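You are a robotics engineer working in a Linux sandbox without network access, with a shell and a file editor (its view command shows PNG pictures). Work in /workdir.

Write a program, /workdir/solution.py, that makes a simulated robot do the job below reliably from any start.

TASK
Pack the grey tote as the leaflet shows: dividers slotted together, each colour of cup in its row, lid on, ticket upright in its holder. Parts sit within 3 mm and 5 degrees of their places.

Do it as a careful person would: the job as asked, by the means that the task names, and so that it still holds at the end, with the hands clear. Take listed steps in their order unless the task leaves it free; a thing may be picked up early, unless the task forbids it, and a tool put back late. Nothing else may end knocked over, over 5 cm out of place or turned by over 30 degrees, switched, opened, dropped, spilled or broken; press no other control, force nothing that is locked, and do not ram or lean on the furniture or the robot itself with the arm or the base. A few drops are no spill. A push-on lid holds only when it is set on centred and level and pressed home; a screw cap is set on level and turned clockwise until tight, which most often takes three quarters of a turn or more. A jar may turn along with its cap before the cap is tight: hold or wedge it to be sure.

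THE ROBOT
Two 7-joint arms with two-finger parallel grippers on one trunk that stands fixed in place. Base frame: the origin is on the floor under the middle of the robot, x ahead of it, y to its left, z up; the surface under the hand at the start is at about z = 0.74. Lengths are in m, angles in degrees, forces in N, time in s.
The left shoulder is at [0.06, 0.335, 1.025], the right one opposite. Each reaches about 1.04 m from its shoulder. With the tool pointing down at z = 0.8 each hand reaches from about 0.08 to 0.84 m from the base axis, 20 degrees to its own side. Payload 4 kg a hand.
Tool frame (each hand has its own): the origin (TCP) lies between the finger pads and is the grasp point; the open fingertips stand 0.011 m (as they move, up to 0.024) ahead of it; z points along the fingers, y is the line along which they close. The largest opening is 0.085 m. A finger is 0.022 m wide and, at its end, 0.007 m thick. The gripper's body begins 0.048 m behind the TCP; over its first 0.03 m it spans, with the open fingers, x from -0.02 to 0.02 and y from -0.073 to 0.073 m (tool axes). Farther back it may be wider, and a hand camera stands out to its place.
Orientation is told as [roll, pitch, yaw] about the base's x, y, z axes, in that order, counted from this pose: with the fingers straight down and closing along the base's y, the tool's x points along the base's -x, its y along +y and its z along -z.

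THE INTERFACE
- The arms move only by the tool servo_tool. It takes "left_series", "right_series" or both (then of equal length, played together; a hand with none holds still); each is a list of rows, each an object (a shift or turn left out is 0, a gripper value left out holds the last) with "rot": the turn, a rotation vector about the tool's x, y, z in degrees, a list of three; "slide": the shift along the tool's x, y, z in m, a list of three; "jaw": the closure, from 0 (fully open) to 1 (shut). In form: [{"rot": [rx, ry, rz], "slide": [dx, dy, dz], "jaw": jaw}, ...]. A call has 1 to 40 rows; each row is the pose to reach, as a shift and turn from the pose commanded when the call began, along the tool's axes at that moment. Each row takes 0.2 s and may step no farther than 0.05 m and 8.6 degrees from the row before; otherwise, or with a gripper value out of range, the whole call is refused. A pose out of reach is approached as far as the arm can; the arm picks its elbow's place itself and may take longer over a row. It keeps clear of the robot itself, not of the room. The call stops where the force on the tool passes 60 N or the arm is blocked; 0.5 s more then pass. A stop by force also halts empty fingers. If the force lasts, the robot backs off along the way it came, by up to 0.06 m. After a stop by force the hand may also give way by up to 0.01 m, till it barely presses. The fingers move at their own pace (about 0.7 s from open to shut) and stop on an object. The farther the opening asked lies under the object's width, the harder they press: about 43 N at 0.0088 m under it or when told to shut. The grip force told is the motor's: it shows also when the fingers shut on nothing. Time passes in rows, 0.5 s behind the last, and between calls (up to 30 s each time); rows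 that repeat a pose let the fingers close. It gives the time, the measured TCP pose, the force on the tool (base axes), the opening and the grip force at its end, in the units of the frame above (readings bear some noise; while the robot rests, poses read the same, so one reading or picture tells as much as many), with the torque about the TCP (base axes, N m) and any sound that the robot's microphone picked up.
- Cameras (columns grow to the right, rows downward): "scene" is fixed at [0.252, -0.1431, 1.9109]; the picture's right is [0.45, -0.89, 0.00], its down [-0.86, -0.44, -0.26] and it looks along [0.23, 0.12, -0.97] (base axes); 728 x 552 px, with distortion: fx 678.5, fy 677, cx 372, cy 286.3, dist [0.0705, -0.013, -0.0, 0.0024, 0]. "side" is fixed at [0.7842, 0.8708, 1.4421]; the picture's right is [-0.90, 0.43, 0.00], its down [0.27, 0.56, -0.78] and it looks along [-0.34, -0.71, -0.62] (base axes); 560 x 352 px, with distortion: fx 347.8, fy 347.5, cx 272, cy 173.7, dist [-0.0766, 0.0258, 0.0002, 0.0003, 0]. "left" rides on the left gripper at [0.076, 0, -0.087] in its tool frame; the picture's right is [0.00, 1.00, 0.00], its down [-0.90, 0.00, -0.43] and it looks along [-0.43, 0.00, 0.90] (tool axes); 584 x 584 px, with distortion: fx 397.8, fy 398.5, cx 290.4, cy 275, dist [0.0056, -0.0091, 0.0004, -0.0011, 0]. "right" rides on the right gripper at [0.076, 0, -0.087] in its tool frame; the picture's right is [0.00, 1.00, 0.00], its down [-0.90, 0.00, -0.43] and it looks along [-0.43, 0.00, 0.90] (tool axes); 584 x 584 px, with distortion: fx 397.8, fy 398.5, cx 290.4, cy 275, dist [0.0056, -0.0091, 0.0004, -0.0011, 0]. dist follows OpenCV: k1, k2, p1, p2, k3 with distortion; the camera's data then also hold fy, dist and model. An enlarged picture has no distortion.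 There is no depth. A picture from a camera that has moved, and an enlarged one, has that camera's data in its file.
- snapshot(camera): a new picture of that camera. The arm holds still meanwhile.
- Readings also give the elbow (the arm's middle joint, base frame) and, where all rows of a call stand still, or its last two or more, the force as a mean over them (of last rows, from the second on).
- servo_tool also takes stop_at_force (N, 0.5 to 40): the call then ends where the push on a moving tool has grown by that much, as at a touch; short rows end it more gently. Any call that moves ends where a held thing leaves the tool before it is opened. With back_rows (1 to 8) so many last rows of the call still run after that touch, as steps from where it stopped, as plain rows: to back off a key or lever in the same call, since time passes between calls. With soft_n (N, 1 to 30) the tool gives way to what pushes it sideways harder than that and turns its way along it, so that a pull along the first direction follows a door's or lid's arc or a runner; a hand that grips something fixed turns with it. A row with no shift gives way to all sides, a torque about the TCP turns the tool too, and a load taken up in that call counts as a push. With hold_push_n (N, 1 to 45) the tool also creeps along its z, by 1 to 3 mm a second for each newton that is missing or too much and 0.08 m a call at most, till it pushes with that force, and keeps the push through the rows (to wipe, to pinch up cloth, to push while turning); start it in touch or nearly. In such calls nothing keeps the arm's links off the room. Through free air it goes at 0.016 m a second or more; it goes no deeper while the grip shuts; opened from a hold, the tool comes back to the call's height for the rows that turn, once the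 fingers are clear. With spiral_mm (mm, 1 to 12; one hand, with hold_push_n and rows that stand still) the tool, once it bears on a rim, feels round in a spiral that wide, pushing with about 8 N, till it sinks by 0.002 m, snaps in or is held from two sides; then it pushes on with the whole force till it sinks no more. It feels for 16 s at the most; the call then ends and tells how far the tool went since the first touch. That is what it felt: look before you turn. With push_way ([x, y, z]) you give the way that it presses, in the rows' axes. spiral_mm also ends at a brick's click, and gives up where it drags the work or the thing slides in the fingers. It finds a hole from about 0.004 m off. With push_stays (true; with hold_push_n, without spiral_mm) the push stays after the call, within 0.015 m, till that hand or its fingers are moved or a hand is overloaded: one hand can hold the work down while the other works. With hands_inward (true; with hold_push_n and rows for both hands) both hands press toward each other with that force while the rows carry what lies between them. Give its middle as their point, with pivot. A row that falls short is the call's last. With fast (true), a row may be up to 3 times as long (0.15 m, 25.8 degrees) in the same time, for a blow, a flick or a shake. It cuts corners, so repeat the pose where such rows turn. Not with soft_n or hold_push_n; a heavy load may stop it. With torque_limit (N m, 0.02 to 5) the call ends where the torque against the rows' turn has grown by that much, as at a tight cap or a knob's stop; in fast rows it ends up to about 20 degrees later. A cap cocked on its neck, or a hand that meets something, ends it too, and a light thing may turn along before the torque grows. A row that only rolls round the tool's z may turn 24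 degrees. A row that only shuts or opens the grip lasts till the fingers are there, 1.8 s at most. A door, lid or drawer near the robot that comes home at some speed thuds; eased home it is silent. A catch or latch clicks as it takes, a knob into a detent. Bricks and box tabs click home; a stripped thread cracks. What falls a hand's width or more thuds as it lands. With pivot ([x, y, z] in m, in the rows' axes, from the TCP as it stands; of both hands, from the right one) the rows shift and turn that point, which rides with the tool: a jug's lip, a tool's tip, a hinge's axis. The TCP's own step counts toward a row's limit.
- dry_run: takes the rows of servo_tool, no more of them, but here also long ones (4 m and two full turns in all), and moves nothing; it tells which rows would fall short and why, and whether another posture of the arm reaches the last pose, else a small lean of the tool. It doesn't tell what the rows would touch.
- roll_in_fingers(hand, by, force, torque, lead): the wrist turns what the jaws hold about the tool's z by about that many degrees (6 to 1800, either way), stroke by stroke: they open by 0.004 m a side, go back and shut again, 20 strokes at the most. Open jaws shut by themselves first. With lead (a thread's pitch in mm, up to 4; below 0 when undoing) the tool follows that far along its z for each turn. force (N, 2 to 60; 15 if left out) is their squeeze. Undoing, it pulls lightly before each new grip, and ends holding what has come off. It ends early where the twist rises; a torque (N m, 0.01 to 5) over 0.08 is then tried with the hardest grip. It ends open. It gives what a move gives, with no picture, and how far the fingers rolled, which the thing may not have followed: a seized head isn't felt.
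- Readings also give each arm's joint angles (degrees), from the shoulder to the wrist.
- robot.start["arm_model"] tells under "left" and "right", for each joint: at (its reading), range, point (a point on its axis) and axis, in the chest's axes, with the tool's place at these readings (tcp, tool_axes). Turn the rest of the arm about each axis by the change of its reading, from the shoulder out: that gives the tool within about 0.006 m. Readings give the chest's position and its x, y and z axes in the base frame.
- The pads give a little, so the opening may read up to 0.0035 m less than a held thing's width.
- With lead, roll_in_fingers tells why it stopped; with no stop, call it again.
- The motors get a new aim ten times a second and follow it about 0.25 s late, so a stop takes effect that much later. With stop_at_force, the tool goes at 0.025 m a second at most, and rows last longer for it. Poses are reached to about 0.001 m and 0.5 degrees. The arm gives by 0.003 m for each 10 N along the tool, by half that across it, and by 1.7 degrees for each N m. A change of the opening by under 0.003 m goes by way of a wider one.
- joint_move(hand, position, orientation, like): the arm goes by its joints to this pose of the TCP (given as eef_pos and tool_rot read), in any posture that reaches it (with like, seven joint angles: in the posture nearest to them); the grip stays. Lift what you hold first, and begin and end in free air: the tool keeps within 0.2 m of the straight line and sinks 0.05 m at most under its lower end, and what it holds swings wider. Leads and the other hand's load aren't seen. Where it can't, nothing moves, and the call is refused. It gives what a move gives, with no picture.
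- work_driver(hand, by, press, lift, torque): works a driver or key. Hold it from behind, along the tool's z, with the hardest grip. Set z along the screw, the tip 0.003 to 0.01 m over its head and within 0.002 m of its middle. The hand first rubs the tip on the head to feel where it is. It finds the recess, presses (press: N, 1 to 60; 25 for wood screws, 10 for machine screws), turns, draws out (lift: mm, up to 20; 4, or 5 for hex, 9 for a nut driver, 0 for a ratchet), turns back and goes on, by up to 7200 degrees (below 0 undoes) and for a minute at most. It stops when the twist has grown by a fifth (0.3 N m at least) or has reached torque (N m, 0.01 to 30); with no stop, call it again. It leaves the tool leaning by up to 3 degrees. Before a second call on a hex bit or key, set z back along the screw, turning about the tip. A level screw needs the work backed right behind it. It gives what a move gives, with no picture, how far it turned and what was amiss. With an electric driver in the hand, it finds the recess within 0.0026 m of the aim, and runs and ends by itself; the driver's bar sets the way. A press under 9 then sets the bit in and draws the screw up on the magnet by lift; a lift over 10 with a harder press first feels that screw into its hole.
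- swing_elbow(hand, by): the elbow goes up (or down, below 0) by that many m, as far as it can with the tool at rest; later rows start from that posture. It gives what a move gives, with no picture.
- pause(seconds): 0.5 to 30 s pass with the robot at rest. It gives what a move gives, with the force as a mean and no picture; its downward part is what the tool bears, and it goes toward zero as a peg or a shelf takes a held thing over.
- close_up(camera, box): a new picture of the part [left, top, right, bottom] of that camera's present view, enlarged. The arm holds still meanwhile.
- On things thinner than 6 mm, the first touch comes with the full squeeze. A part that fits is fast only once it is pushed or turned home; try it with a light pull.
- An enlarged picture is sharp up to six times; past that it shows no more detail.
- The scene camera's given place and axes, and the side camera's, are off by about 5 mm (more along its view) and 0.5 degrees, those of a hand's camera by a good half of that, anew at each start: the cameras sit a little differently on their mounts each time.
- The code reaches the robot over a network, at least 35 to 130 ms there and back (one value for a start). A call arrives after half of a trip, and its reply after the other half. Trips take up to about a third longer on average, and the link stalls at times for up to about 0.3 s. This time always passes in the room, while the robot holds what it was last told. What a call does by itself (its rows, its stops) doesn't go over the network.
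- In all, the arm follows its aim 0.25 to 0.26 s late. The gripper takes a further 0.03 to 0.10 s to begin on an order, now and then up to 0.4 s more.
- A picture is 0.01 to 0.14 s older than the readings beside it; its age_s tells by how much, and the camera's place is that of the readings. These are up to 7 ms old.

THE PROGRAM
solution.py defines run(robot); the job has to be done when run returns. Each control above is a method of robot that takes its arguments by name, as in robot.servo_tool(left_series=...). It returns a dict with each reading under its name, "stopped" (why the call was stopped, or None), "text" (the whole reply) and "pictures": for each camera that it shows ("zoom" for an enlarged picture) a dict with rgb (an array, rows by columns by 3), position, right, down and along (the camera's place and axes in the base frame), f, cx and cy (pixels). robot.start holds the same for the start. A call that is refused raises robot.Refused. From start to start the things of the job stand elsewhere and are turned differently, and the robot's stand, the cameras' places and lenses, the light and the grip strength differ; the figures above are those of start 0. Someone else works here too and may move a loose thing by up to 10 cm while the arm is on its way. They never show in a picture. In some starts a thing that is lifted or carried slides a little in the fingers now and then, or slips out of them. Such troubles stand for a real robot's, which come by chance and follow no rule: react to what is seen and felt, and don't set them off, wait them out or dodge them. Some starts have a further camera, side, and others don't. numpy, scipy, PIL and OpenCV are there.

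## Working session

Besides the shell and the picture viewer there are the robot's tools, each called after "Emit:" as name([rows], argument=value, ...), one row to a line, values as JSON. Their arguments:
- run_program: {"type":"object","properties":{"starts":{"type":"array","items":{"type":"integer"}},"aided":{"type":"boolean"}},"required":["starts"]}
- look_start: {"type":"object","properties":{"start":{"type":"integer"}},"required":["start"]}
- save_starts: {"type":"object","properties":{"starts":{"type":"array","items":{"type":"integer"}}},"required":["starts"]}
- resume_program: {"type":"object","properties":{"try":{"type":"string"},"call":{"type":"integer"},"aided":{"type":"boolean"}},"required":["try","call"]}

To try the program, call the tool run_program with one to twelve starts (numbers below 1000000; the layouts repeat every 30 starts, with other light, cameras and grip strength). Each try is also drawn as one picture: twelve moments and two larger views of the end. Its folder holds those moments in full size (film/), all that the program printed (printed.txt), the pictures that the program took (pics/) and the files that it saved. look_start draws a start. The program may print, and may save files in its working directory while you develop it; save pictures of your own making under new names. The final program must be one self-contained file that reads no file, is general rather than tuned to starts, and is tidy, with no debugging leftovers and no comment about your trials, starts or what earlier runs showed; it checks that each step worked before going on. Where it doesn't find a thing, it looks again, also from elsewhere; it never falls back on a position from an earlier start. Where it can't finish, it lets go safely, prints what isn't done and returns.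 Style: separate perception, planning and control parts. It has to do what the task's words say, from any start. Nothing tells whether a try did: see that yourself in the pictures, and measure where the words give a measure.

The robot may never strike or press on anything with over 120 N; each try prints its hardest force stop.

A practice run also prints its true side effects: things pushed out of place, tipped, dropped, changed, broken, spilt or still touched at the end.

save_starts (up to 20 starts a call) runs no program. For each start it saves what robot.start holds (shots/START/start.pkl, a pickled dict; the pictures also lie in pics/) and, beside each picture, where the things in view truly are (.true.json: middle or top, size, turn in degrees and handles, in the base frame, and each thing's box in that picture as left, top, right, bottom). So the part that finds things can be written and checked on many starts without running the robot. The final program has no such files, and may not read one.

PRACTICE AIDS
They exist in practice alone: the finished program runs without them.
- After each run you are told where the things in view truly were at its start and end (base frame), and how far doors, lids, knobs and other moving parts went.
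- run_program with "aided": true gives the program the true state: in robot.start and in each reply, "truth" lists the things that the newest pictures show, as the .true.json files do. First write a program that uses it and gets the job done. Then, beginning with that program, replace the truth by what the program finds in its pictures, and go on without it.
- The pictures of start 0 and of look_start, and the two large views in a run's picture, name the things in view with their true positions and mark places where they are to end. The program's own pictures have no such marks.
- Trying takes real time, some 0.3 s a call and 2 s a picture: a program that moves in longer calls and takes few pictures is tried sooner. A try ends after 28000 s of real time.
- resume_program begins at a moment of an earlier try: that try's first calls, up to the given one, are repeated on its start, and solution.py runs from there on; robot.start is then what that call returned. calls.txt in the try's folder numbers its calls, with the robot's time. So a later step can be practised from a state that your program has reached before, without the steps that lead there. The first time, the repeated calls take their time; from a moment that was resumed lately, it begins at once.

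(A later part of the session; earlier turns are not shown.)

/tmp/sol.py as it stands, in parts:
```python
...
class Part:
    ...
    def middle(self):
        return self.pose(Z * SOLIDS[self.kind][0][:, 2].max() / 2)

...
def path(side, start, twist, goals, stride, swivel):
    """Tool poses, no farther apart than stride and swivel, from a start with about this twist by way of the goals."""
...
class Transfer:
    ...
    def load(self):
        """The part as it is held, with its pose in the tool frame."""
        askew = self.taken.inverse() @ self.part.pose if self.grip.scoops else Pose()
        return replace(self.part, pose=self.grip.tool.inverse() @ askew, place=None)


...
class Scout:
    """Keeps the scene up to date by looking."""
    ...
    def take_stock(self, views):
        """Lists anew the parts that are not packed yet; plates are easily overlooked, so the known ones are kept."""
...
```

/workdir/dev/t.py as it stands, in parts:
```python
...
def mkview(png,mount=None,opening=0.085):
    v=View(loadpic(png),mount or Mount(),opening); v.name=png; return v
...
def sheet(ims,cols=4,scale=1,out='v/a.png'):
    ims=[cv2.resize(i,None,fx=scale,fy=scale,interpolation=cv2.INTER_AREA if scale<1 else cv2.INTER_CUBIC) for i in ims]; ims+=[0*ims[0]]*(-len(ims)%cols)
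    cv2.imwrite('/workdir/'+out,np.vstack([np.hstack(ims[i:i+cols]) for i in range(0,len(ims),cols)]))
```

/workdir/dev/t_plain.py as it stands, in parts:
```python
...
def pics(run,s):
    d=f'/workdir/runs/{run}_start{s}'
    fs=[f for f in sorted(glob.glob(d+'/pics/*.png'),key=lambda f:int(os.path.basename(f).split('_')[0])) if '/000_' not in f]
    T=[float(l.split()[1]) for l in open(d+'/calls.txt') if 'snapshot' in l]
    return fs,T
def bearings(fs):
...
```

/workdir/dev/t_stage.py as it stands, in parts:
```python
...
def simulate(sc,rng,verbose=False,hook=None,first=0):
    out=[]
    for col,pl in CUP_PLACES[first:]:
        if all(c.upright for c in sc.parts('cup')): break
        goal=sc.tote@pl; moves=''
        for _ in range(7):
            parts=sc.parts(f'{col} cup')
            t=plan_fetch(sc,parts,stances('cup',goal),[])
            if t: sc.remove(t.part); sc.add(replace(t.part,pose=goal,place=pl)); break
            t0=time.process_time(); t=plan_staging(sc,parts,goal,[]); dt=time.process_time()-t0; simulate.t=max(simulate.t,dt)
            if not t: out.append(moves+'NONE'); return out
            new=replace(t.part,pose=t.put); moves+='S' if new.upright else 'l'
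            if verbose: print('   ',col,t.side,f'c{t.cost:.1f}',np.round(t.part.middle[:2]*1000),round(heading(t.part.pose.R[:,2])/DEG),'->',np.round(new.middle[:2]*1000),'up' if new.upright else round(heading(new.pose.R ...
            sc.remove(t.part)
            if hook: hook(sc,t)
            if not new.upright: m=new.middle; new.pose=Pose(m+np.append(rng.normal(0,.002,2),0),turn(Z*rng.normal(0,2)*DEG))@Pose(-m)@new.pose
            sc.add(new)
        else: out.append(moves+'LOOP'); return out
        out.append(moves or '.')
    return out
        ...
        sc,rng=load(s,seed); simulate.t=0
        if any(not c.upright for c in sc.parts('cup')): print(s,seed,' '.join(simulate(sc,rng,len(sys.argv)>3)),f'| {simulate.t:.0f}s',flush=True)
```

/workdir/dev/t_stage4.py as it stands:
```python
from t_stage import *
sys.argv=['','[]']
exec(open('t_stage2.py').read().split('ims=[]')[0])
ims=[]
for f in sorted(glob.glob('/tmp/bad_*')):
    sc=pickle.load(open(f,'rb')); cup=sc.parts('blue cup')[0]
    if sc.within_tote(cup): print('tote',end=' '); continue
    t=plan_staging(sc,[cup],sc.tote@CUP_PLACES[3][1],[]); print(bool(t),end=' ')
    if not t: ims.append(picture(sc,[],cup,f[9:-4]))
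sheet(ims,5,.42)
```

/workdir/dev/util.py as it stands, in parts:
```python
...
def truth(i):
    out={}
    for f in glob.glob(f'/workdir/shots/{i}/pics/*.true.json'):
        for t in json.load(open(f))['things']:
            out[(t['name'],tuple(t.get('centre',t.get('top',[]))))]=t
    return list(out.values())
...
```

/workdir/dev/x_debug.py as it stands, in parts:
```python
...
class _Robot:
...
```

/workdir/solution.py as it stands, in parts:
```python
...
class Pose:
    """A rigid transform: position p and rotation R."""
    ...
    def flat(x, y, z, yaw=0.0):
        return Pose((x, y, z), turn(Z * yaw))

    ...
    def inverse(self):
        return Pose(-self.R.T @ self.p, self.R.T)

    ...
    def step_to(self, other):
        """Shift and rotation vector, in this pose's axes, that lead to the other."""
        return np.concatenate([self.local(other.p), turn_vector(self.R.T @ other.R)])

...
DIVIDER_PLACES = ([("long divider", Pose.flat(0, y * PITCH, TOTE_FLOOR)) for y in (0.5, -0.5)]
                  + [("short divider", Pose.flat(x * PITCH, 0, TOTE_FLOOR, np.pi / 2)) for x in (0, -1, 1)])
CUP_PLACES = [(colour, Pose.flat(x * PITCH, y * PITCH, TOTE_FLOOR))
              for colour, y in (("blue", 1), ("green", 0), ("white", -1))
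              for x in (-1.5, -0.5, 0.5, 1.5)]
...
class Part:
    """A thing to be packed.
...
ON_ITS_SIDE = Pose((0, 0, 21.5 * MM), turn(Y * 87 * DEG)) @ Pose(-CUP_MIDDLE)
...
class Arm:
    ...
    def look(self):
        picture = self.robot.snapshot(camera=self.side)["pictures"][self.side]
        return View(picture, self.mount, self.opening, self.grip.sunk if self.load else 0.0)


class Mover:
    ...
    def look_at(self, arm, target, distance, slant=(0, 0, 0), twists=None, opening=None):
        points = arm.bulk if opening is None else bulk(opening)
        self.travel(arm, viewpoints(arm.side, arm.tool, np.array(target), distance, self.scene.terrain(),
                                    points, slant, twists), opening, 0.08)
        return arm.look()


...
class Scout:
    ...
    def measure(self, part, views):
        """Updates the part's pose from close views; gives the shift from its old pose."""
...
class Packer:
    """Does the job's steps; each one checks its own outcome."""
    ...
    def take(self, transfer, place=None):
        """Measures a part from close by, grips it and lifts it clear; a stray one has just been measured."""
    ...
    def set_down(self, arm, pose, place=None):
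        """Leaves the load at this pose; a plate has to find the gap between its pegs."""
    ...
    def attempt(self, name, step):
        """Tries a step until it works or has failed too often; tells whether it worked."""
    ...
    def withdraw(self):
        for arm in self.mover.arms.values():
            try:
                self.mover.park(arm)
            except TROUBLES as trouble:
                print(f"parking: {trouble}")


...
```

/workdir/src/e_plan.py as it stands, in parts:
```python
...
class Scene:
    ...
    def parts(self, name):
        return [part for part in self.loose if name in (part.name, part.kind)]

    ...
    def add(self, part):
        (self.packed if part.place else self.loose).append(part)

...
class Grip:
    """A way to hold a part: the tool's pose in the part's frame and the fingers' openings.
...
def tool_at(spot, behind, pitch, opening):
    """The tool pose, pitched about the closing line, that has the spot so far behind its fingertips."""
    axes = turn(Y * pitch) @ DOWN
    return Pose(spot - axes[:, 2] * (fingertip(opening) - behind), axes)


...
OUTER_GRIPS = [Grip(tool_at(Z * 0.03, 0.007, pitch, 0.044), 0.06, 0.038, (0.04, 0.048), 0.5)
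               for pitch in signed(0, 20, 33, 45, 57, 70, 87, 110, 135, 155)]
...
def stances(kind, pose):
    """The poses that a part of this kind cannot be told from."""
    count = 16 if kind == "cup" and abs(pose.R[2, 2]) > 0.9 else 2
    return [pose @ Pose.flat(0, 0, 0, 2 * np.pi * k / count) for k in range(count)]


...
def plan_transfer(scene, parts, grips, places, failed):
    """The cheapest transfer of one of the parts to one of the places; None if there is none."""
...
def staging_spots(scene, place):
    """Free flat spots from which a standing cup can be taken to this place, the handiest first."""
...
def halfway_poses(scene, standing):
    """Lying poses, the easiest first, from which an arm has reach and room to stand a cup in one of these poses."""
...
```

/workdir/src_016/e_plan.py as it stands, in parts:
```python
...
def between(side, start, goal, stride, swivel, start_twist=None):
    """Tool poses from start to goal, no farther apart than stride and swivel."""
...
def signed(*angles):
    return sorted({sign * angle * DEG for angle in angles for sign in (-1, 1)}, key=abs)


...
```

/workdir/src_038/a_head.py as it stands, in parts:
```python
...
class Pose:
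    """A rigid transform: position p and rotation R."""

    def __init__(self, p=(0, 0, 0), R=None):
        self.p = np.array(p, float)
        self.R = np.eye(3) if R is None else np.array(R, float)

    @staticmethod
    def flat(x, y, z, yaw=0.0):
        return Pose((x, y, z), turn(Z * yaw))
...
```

View /workdir/v/a.png

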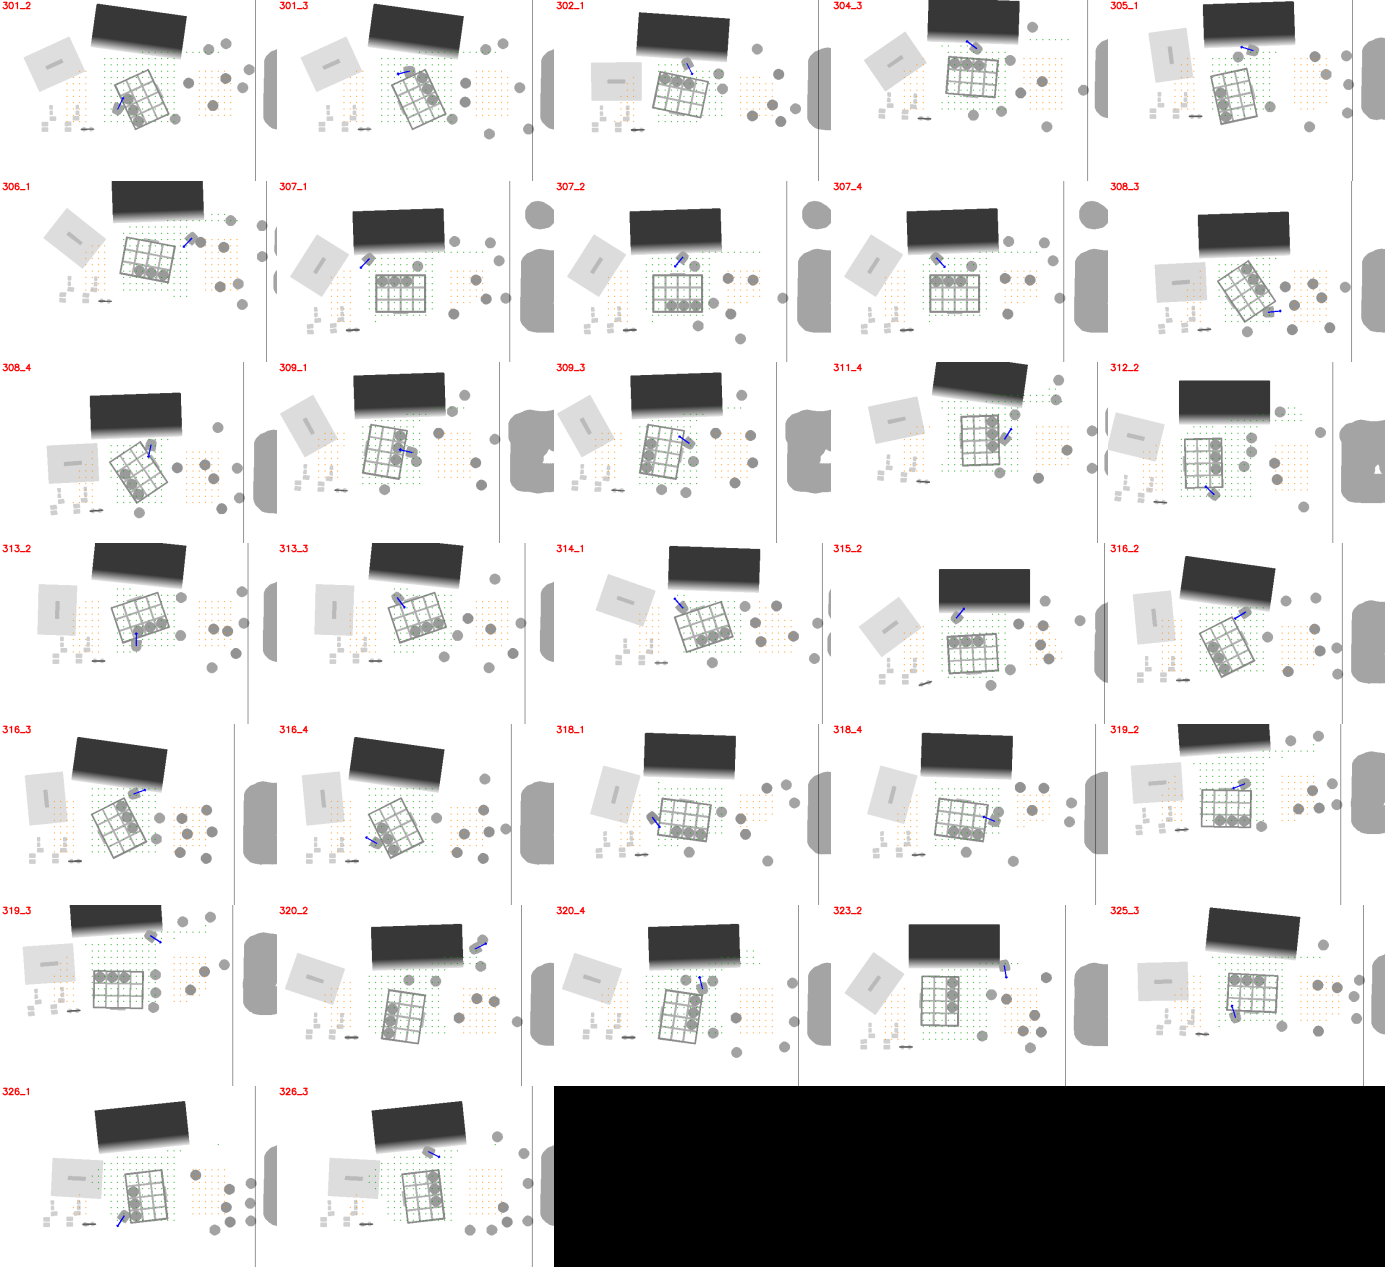

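```bash
cd /workdir/dev; python3 - <<'EOF'
from ed import *
between('e','# A lying cup with no room at its sides','GRIPS = {\n    "long divider"','''# A lying cup with no room at its sides is taken from rim to foot, or from rim to the opposite flank.
END_GRIPS = [Grip(ON_ITS_SIDE.inverse() @ Pose.flat(offset, 0, 0, way) @ tool_at(Z * 0.022, 0.005, pitch, width),
                  width + 0.014, width - 0.006, (width - 0.005, width + 0.005), cost + abs(pitch))
             for ways, width, offset, cost in ((signed(90), 0.046, 0, 1.5), (signed(42, 138), 0.057, 0.005, 2.5))
             for way in ways for pitch in signed(0, 18, 36)]
''')
EOF
sed -n 316,334p ../src/e_plan.py | head -12; python3 t_stage4.py; cat > x_ends.py <<'EOF'


def run(robot):
    P = Packer(_Robot(robot)); sc = P.scene
    P.attempt('begin', P.begin)
    for k, pl in DIVIDER_PLACES: sc.add(Part(k, sc.tote @ pl, place=pl))
    goal = sc.tote @ CUP_PLACES[0][1]
    def move(name, grips):
        cups = [c for c in sc.parts(name) if not c.upright][:1]
        standing = [pose for spot in staging_spots(sc, goal) for pose in stances("cup", Pose(spot))[::2]]
        lying = [st for pose in halfway_poses(sc, standing) for st in stances("cup", pose)]
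        t = plan_transfer(sc, cups, grips, lying if grips is not OUTER_GRIPS else standing, P.failed)
        if not t: print(name, 'no plan'); return
        arm = P.take(t); w = arm.opening; arm.look()
        P.set_down(arm, t.put); cup = sc.loose[-1]; was = cup.pose
        P.scout.measure(cup, [P.mover.look_at(arm, cup.middle, 0.22)])
        print(name, t.side, 'free', t.grip.free, 'read', w, 'off', was.step_to(cup.pose) * _K)
    for name in sorted({c.name for c in sc.parts('cup') if not c.upright})[:2]:
        for grips in (END_GRIPS[:10], END_GRIPS[10:], END_GRIPS[3:5] + END_GRIPS[8:10], END_GRIPS[13::5], OUTER_GRIPS):
            P.attempt(name, lambda: move(name, grips))
    P.withdraw()
    raise SystemExit('probe only')
EOF
cat build.sh; ./build.sh x_debug.py x_ends.py; wc -l ../solution.py
```

```text
# The cells leave no room for fingers beside a cup, so it goes in on fingers spread within it.
INNER_GRIPS = [Grip(tool_at(Z * 0.033, 0.0205 - 0.011 * abs(pitch), pitch, 0), 0.0, 0.0167, (0.003, 0.016),
                    3 * abs(pitch), 0.033) for pitch in signed(0, 8, 16)]
OUTER_GRIPS = [Grip(tool_at(Z * 0.03, 0.007, pitch, 0.044), 0.06, 0.038, (0.04, 0.048), 0.5)
               for pitch in signed(0, 20, 33, 45, 57, 70, 87, 110, 135, 155)]
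# A lying cup with no room at its sides is taken from rim to foot, or from rim to the opposite flank.
END_GRIPS = [Grip(ON_ITS_SIDE.inverse() @ Pose.flat(offset, 0, 0, way) @ tool_at(Z * 0.022, 0.005, pitch, width),
                  width + 0.014, width - 0.006, (width - 0.005, width + 0.005), cost + abs(pitch))
             for ways, width, offset, cost in ((signed(90), 0.046, 0, 1.5), (signed(42, 138), 0.057, 0.005, 2.5))
             for way in ways for pitch in signed(0, 18, 36)]
GRIPS = {
    "long divider": edge_grips(LONG[2], LONG[1], 0.024, (0, -25, 25), 0.012, (0.0015, 0.0045)),
True False True False False True False True True True False True False True True True True False False False True True True True True False False True False True True False True True #!/bin/bash
# usage: dev/build.sh [extra.py]  -> solution.py
cd /workdir; cat src/*.py "$@" > solution.py; python3 -m py_compile solution.py && rm -rf __pycache__ && wc -l solution.py
2596 solution.py
2596 ../solution.pycat: x_debug.py: No such file or directory
cat: x_ends.py: No such file or directory
```

```bash
cd /workdir; dev/build.sh dev/x_debug.py dev/x_ends.py
```

```text
2689 solution.py
```

Emit:
run_program(starts=[302,316,309])

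```text
start 302: the program crashed; ended at 220 s after 123 calls; force stops 0; side effects: none; picture: runs/040_start302/film.png
truly, at the start (base frame, m): grey tote middle [0.605, 0.057, 0.769], turned -102.0 degrees; long divider middle [0.52, 0.371, 0.766], turned -90.0 degrees; long divider middle [0.547, 0.371, 0.766], turned -90.0 degrees; short divider middle [0.44, 0.408, 0.766], turned -90.0 degrees; short divider middle [0.467, 0.408, 0.766], turned -90.0 degrees; short divider middle [0.494, 0.371, 0.766], turned -90.0 degrees; white tasting cup middle [0.705, -0.411, 0.771], turned -27.0 degrees; white tasting cup middle [0.534, -0.125, 0.761], turned 4.0 degrees; white tasting cup middle [0.446, 0.001, 0.763], turned -168.0 degrees; white tasting cup middle [0.541, -0.492, 0.763], turned -169.0 degrees; green tasting cup middle [0.636, -0.144, 0.763], turned 29.0 degrees; green tasting cup middle [0.625, -0.269, 0.771], turned 31.0 degrees; green tasting cup middle [0.559, -0.382, 0.771], turned 142.0 degrees; green tasting cup middle [0.459, -0.196, 0.771], turned -149.0 degrees; blue tasting cup middle [0.48, -0.421, 0.771], turned 2.0 degrees; blue tasting cup middle [0.707, -0.126, 0.763], turned 4.0 degrees
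truly, at the end (base frame, m): grey tote middle [0.605, 0.057, 0.769], turned -102.0 degrees; long divider middle [0.52, 0.371, 0.766], turned -90.0 degrees; long divider middle [0.547, 0.371, 0.766], turned -90.0 degrees; short divider middle [0.44, 0.408, 0.766], turned -90.0 degrees; short divider middle [0.467, 0.408, 0.766], turned -90.0 degrees; short divider middle [0.494, 0.371, 0.766], turned -90.0 degrees; white tasting cup middle [0.705, -0.411, 0.771], turned -27.0 degrees; white tasting cup middle [0.688, -0.227, 0.769], turned 39.0 degrees; white tasting cup middle [0.446, 0.001, 0.763], turned -168.0 degrees; white tasting cup middle [0.541, -0.492, 0.763], turned -169.0 degrees; green tasting cup middle [0.636, -0.144, 0.763], turned 29.0 degrees; green tasting cup middle [0.625, -0.269, 0.771], turned 31.0 degrees; green tasting cup middle [0.559, -0.382, 0.771], turned 142.0 degrees; green tasting cup middle [0.459, -0.196, 0.771], turned -149.0 degrees; blue tasting cup middle [0.48, -0.421, 0.771], turned 2.0 degrees; blue tasting cup middle [0.707, -0.126, 0.763], turned 4.0 degrees
blue cup no plan
blue cup right free 0.07100000000000001 read 0.0566 off [ 0.7  2.1 -0.3 -4.3 -0.1  0. ]
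blue cup no plan
blue cup right free 0.07100000000000001 read 0.0579 off [ 0.7 -3.8  1.1  0.3 -0.8  0. ]
blue cup no plan
white cup right free 0.06 read 0.0457 off [ 0.1  0.4  4.5 -0.   0.7 -0. ]
white cup no plan
white cup no plan
white cup no plan
white cup no plan
probe only

start 316: the program crashed; ended at 258 s after 151 calls; force stops 0; side effects: none; picture: runs/040_start316/film.png
truly, at the start (base frame, m): grey tote middle [0.561, 0.095, 0.769], turned -153.0 degrees; long divider middle [0.483, 0.411, 0.766], turned -90.0 degrees; long divider middle [0.51, 0.412, 0.766], turned -90.0 degrees; short divider middle [0.404, 0.449, 0.766], turned -90.0 degrees; short divider middle [0.43, 0.449, 0.766], turned -90.0 degrees; short divider middle [0.457, 0.411, 0.766], turned -90.0 degrees; white tasting cup middle [0.61, -0.102, 0.763], turned 12.0 degrees; white tasting cup middle [0.608, -0.209, 0.771], turned -64.0 degrees; white tasting cup middle [0.418, -0.324, 0.771], turned 85.0 degrees; white tasting cup middle [0.647, -0.327, 0.771], turned -29.0 degrees; green tasting cup middle [0.544, -0.352, 0.771], turned -105.0 degrees; green tasting cup middle [0.781, -0.19, 0.763], turned -44.0 degrees; green tasting cup middle [0.795, -0.332, 0.763], turned -72.0 degrees; green tasting cup middle [0.558, -0.431, 0.763], turned -58.0 degrees; blue tasting cup middle [0.432, -0.436, 0.761], turned 19.0 degrees; blue tasting cup middle [0.511, -0.087, 0.763], turned -12.0 degrees
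truly, at the end (base frame, m): grey tote middle [0.561, 0.095, 0.769], turned -153.0 degrees; long divider middle [0.483, 0.411, 0.766], turned -90.0 degrees; long divider middle [0.51, 0.412, 0.766], turned -90.0 degrees; short divider middle [0.404, 0.449, 0.766], turned -90.0 degrees; short divider middle [0.43, 0.449, 0.766], turned -90.0 degrees; short divider middle [0.457, 0.411, 0.766], turned -90.0 degrees; white tasting cup middle [0.61, -0.102, 0.763], turned 12.0 degrees; white tasting cup middle [0.608, -0.209, 0.771], turned -64.0 degrees; white tasting cup middle [0.418, -0.324, 0.771], turned 85.0 degrees; white tasting cup middle [0.647, -0.327, 0.771], turned -29.0 degrees; green tasting cup middle [0.544, -0.352, 0.771], turned -105.0 degrees; green tasting cup middle [0.781, -0.19, 0.763], turned -44.0 degrees; green tasting cup middle [0.795, -0.332, 0.763], turned -72.0 degrees; green tasting cup middle [0.558, -0.431, 0.763], turned -58.0 degrees; blue tasting cup middle [0.688, 0.308, 0.771], turned 73.0 degrees; blue tasting cup middle [0.511, -0.087, 0.763], turned -12.0 degrees
blue cup right free 0.06 read 0.0458 off [ 3.3 -0.2  1.7  0.3  0.2  0. ]
blue cup left free 0.07100000000000001 read 0.0571 off [ 2.5  1.9  1.   2.4 -0.3 -0.6]
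blue cup no plan
blue cup left free 0.07100000000000001 read 0.056 off [ 3.9  2.   0.9 -1.1 -0.3 -0. ]
blue cup left free 0.06 read 0.0442 off [-1.   1.4 -4.1 -0.1 -0.   0. ]
probe only

start 309: the program crashed; ended at 240 s after 142 calls; force stops 0; side effects: none; picture: runs/040_start309/film.png
truly, at the start (base frame, m): grey tote middle [0.631, 0.148, 0.769], turned 170.0 degrees; long divider middle [0.531, 0.463, 0.766], turned -93.0 degrees; long divider middle [0.558, 0.462, 0.766], turned -93.0 degrees; short divider middle [0.454, 0.505, 0.766], turned -93.0 degrees; short divider middle [0.48, 0.504, 0.766], turned -93.0 degrees; short divider middle [0.505, 0.465, 0.766], turned -93.0 degrees; white tasting cup middle [0.719, -0.112, 0.771], turned 74.0 degrees; white tasting cup middle [0.69, -0.379, 0.763], turned -25.0 degrees; white tasting cup middle [0.451, 0.146, 0.763], turned 90.0 degrees; white tasting cup middle [0.9, -0.236, 0.763], turned 76.0 degrees; green tasting cup middle [0.584, -0.006, 0.761], turned -1.0 degrees; green tasting cup middle [0.628, -0.112, 0.771], turned -2.0 degrees; green tasting cup middle [0.708, -0.278, 0.771], turned 105.0 degrees; green tasting cup middle [0.824, -0.177, 0.763], turned 12.0 degrees; blue tasting cup middle [0.472, -0.315, 0.771], turned 152.0 degrees; blue tasting cup middle [0.436, 0.03, 0.763], turned 66.0 degrees
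truly, at the end (base frame, m): grey tote middle [0.631, 0.148, 0.769], turned 170.0 degrees; long divider middle [0.531, 0.463, 0.766], turned -93.0 degrees; long divider middle [0.558, 0.462, 0.766], turned -93.0 degrees; short divider middle [0.454, 0.505, 0.766], turned -93.0 degrees; short divider middle [0.48, 0.504, 0.766], turned -93.0 degrees; short divider middle [0.505, 0.465, 0.766], turned -93.0 degrees; white tasting cup middle [0.719, -0.112, 0.771], turned 74.0 degrees; white tasting cup middle [0.69, -0.379, 0.763], turned -25.0 degrees; white tasting cup middle [0.451, 0.146, 0.763], turned 90.0 degrees; white tasting cup middle [0.9, -0.236, 0.763], turned 76.0 degrees; green tasting cup middle [0.51, 0.01, 0.763], turned 0.0 degrees; green tasting cup middle [0.628, -0.112, 0.771], turned -2.0 degrees; green tasting cup middle [0.708, -0.278, 0.771], turned 105.0 degrees; green tasting cup middle [0.824, -0.177, 0.763], turned 12.0 degrees; blue tasting cup middle [0.472, -0.315, 0.771], turned 152.0 degrees; blue tasting cup middle [0.436, 0.03, 0.763], turned 66.0 degrees
green cup right free 0.06 read 0.0457 off [-1.3 -0.4  2.   0.1  0.5  0. ]
green cup right free 0.07100000000000001 read 0.058 off [-1.1 -0.2  0.  -0.7  0.6  0. ]
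green cup no plan
green cup right free 0.07100000000000001 read 0.0576 off [-1.8  0.6  1.9  0.6  0.4 -0. ]
green cup right free 0.06 read 0.0437 off [-0.9  0.7 -1.4  0.1 -0.  -0. ]
probe only
```

```bash
cd /workdir; dev/build.sh; cd dev; cat > t_ev.py <<'EOF'
from t_plain import *
ims=[]
for run,s in eval(sys.argv[1]):
    fs,T=pics(run,s); z=[json.load(open(f[:-4]+'.json'))['position'][2] for f in fs]
    for k in range(21,len(fs)-6):
        if min(z[k:k+6])>1.12 and z[k-1]<1.12:
            im=cv2.imread(fs[k-1]); im=np.clip(255*(im/255.)**.7,0,255).astype(np.uint8); cv2.putText(im,f'{s} #{k-1} {T[k-1]}',(5,35),0,1.2,(0,255,255),2); ims.append(im[:440])
sheet(ims,4,0.6)
EOF
python3 t_ev.py "[('038',315),('038',318),('038',322),('038',323),('039',326),('039',329),('039',332)]"
```

```text
2596 solution.py
```

View /workdir/v/a.png

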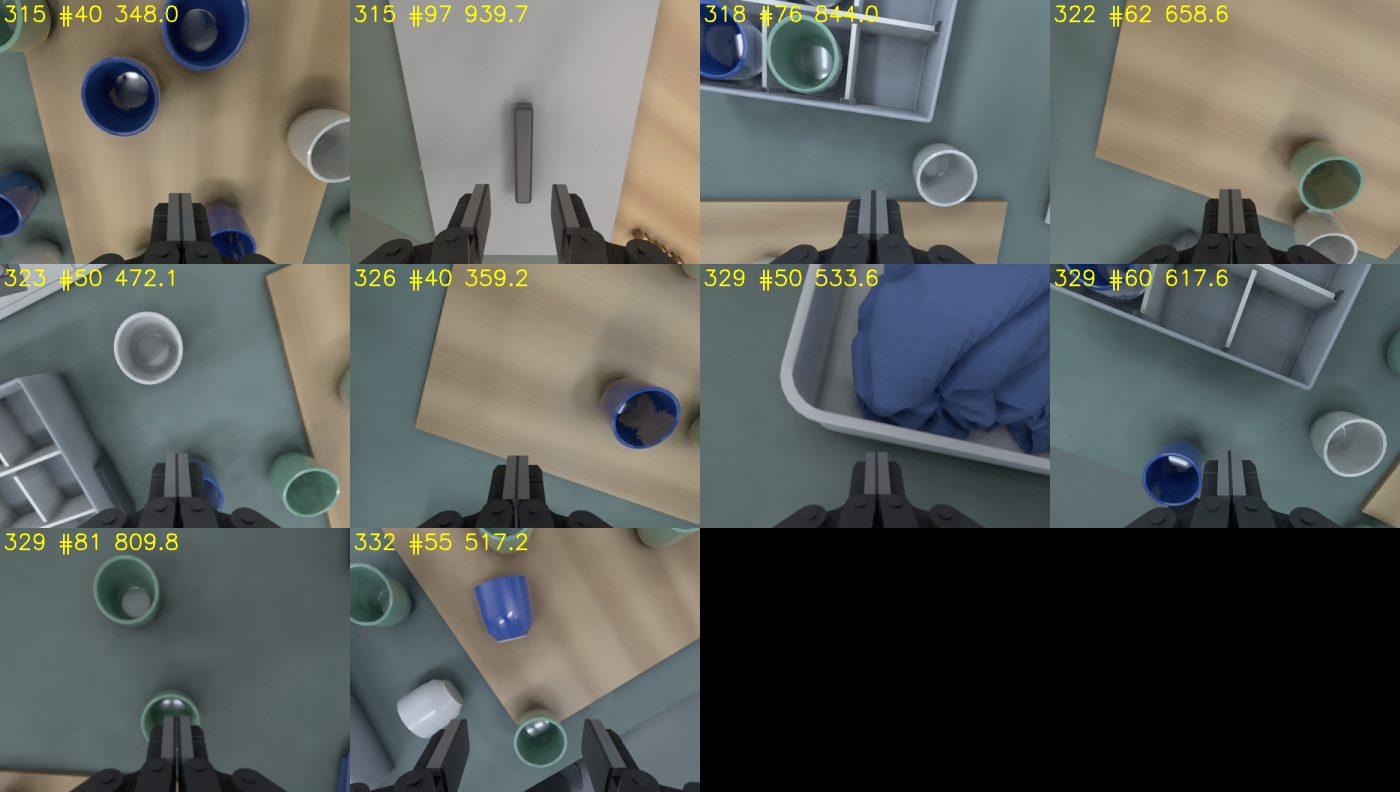

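```bash
cd /workdir/dev; cat > t_329.py <<'EOF'
from t_plain import *
import types
fs,T=pics('039',329); ms,tote,side=bearings(fs); z=[json.load(open(f[:-4]+'.json'))['position'][2] for f in fs]
sc=pickle.load(open('scenes/329.pkl','rb'))
def lst(): print('  ',[(c.colour[0],*np.round(c.middle*1000).astype(int).tolist(),'' if c.upright else 'L') for c in sorted(sc.parts('cup'),key=lambda c:(c.colour,c.middle[0]))],'border',round(sc.border,3))
lst()
print('true',[(t['name'][0],*np.round(np.array(t['centre'])*1000).astype(int).tolist()) for t in truth(29) if 'cup' in t['name']])
for k in (51,61,82):
    Scout(types.SimpleNamespace(scene=sc)).take_stock([mkview(f,ms[side(f)]) for f in fs[k:k+8]]); print(k,T[k]); lst()
for k in range(38,51): print(k,T[k],os.path.basename(fs[k]),np.round(np.array(json.load(open(fs[k][:-4]+'.json'))['position'])*1000))
EOF
python3 t_329.py; sed -n 426,436p ../src/c_find.py
```

```text
   [('b', 420, -238, 763, ''), ('b', 475, 119, 763, ''), ('b', 600, -286, 771, ''), ('b', 617, -399, 763, ''), ('b', 989, -513, 766, 'L'), ('g', 420, -102, 763, ''), ('g', 596, -42, 763, ''), ('g', 825, -308, 763, ''), ('g', 922, -277, 763, ''), ('w', 454, -328, 771, ''), ('w', 511, -18, 763, ''), ('w', 553, -143, 771, ''), ('w', 730, -151, 771, '')] border -0.533
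true [('w', 552, -142, 771), ('w', 510, -18, 763), ('w', 454, -328, 771), ('w', 729, -151, 771), ('g', 595, -42, 763), ('g', 921, -277, 763), ('g', 824, -308, 763), ('g', 419, -102, 763), ('b', 418, -238, 763), ('b', 474, 118, 763)]
51 542.7
   [('b', 419, -239, 763, ''), ('g', 420, -102, 763, ''), ('g', 596, -42, 763, ''), ('g', 825, -307, 763, ''), ('g', 922, -276, 763, ''), ('w', 454, -329, 771, ''), ('w', 511, -19, 763, ''), ('w', 554, -143, 771, ''), ('w', 730, -151, 771, '')] border -0.533
61 621.4
   [('b', 428, 102, 763, ''), ('g', 420, -102, 763, ''), ('g', 596, -42, 763, ''), ('g', 826, -309, 763, ''), ('g', 922, -279, 763, ''), ('w', 455, -328, 771, ''), ('w', 511, -18, 763, ''), ('w', 553, -142, 771, ''), ('w', 730, -150, 771, '')] border -0.533
82 817.4
   [('g', 826, -308, 763, ''), ('g', 922, -278, 763, ''), ('w', 455, -329, 771, ''), ('w', 511, -18, 763, ''), ('w', 553, -142, 771, ''), ('w', 730, -151, 771, '')] border -0.533
38 344.8 249_left.png [710.  72. 964.]
39 368.7 266_left.png [508. 124. 982.]
40 376.0 269_left.png [550. 120. 940.]
41 394.0 280_left.png [566. 108. 954.]
42 408.5 295_left.png [563. 108. 941.]
43 417.8 299_right.png [ 620. -238.  962.]
44 438.7 314_right.png [652. 221. 971.]
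45 451.2 327_right.png [653. 220. 960.]
46 458.4 330_right.png [ 617. -476.  943.]
47 497.4 351_left.png [538.  95. 951.]
48 513.4 360_left.png [723. 233. 964.]
49 522.5 367_left.png [721. 231. 953.]
50 533.6 373_right.png [ 902. -496.  962.]
            if found[-1][2] < 0.6:
                found.append(fallen_cup(showing, [foot @ rest for rest in fallen]))
    cups = []
    for colour, pose, score in sorted(found, key=lambda item: -item[2]):
        if colour and score > SURE and all(norm(pose(CUP_MIDDLE) - cup.middle) > 0.038 for cup in cups):
            cups.append(Part("cup", pose, colour))
    return cups


# ------------------------------------------------------------- the table top
```

```bash
cd /workdir/dev; sed -i "s/        if all(c.upright for c in sc.parts('cup')): break/        if first and all(c.upright for c in sc.parts('cup')): break/; s/        if any(not c.upright for c in sc.parts('cup')): print/        print/; s/moves+='S' if new.upright else 'l'/moves+='i' if t.grip in INNER_GRIPS else 'S' if new.upright else 'l'/" t_stage.py; python3 t_stage.py '[0]' '[329]' v;  export OMP_NUM_THREADS=1; time (python3 t_stage.py '[0,2]' 'range(300,330)' > /tmp/a.txt 2>&1 & sleep 3; python3 t_stage.py '[4,6]' 'range(300,330)' > /tmp/b.txt 2>&1; wait); cat /tmp/a.txt /tmp/b.txt | sed 's/|.*//' | cut -d' ' -f3- | tr ' ' '\n' | sort | uniq -c; cat /tmp/a.txt /tmp/b.txt | grep -E "ii|Si|NONE|LOOP|ll|^329"
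```

```text
    blue right c0.4 [ 617. -399.] 157 -> [480.  70.] up 0.5s
    blue right c0.8 [ 420. -238.] -93 -> [480.  70.] up 0.4s
    green right c1.3 [ 922. -277.] -109 -> [630. -20.] up 0.6s
329 0 . . i i . . . S . . . . | 1s
    120 
   1227 .
     83 S
     21 i
    109 lS
329 0 . . i i . . . S . . . . | 1s
329 2 . . . . . . . . . . . S | 1s
329 4 . . . . . . . . . . . S | 1s
329 6 . . i i . . . S . . . . | 1s
real	7m0.670s
user	11m40.500s
sys	0m45.037s
```

```bash
cd /workdir; dev/build.sh; python3 dev/lint.py; diff <(cat src_038/*.py) solution.py | grep -c '^[<>]'; cp -r src src_041
```

```text
2596 solution.py
unused: ['__matmul__', 'run', '__call__']
cup_rim_edges {'pose', 'view'}
attrs never read: set() []
69
```

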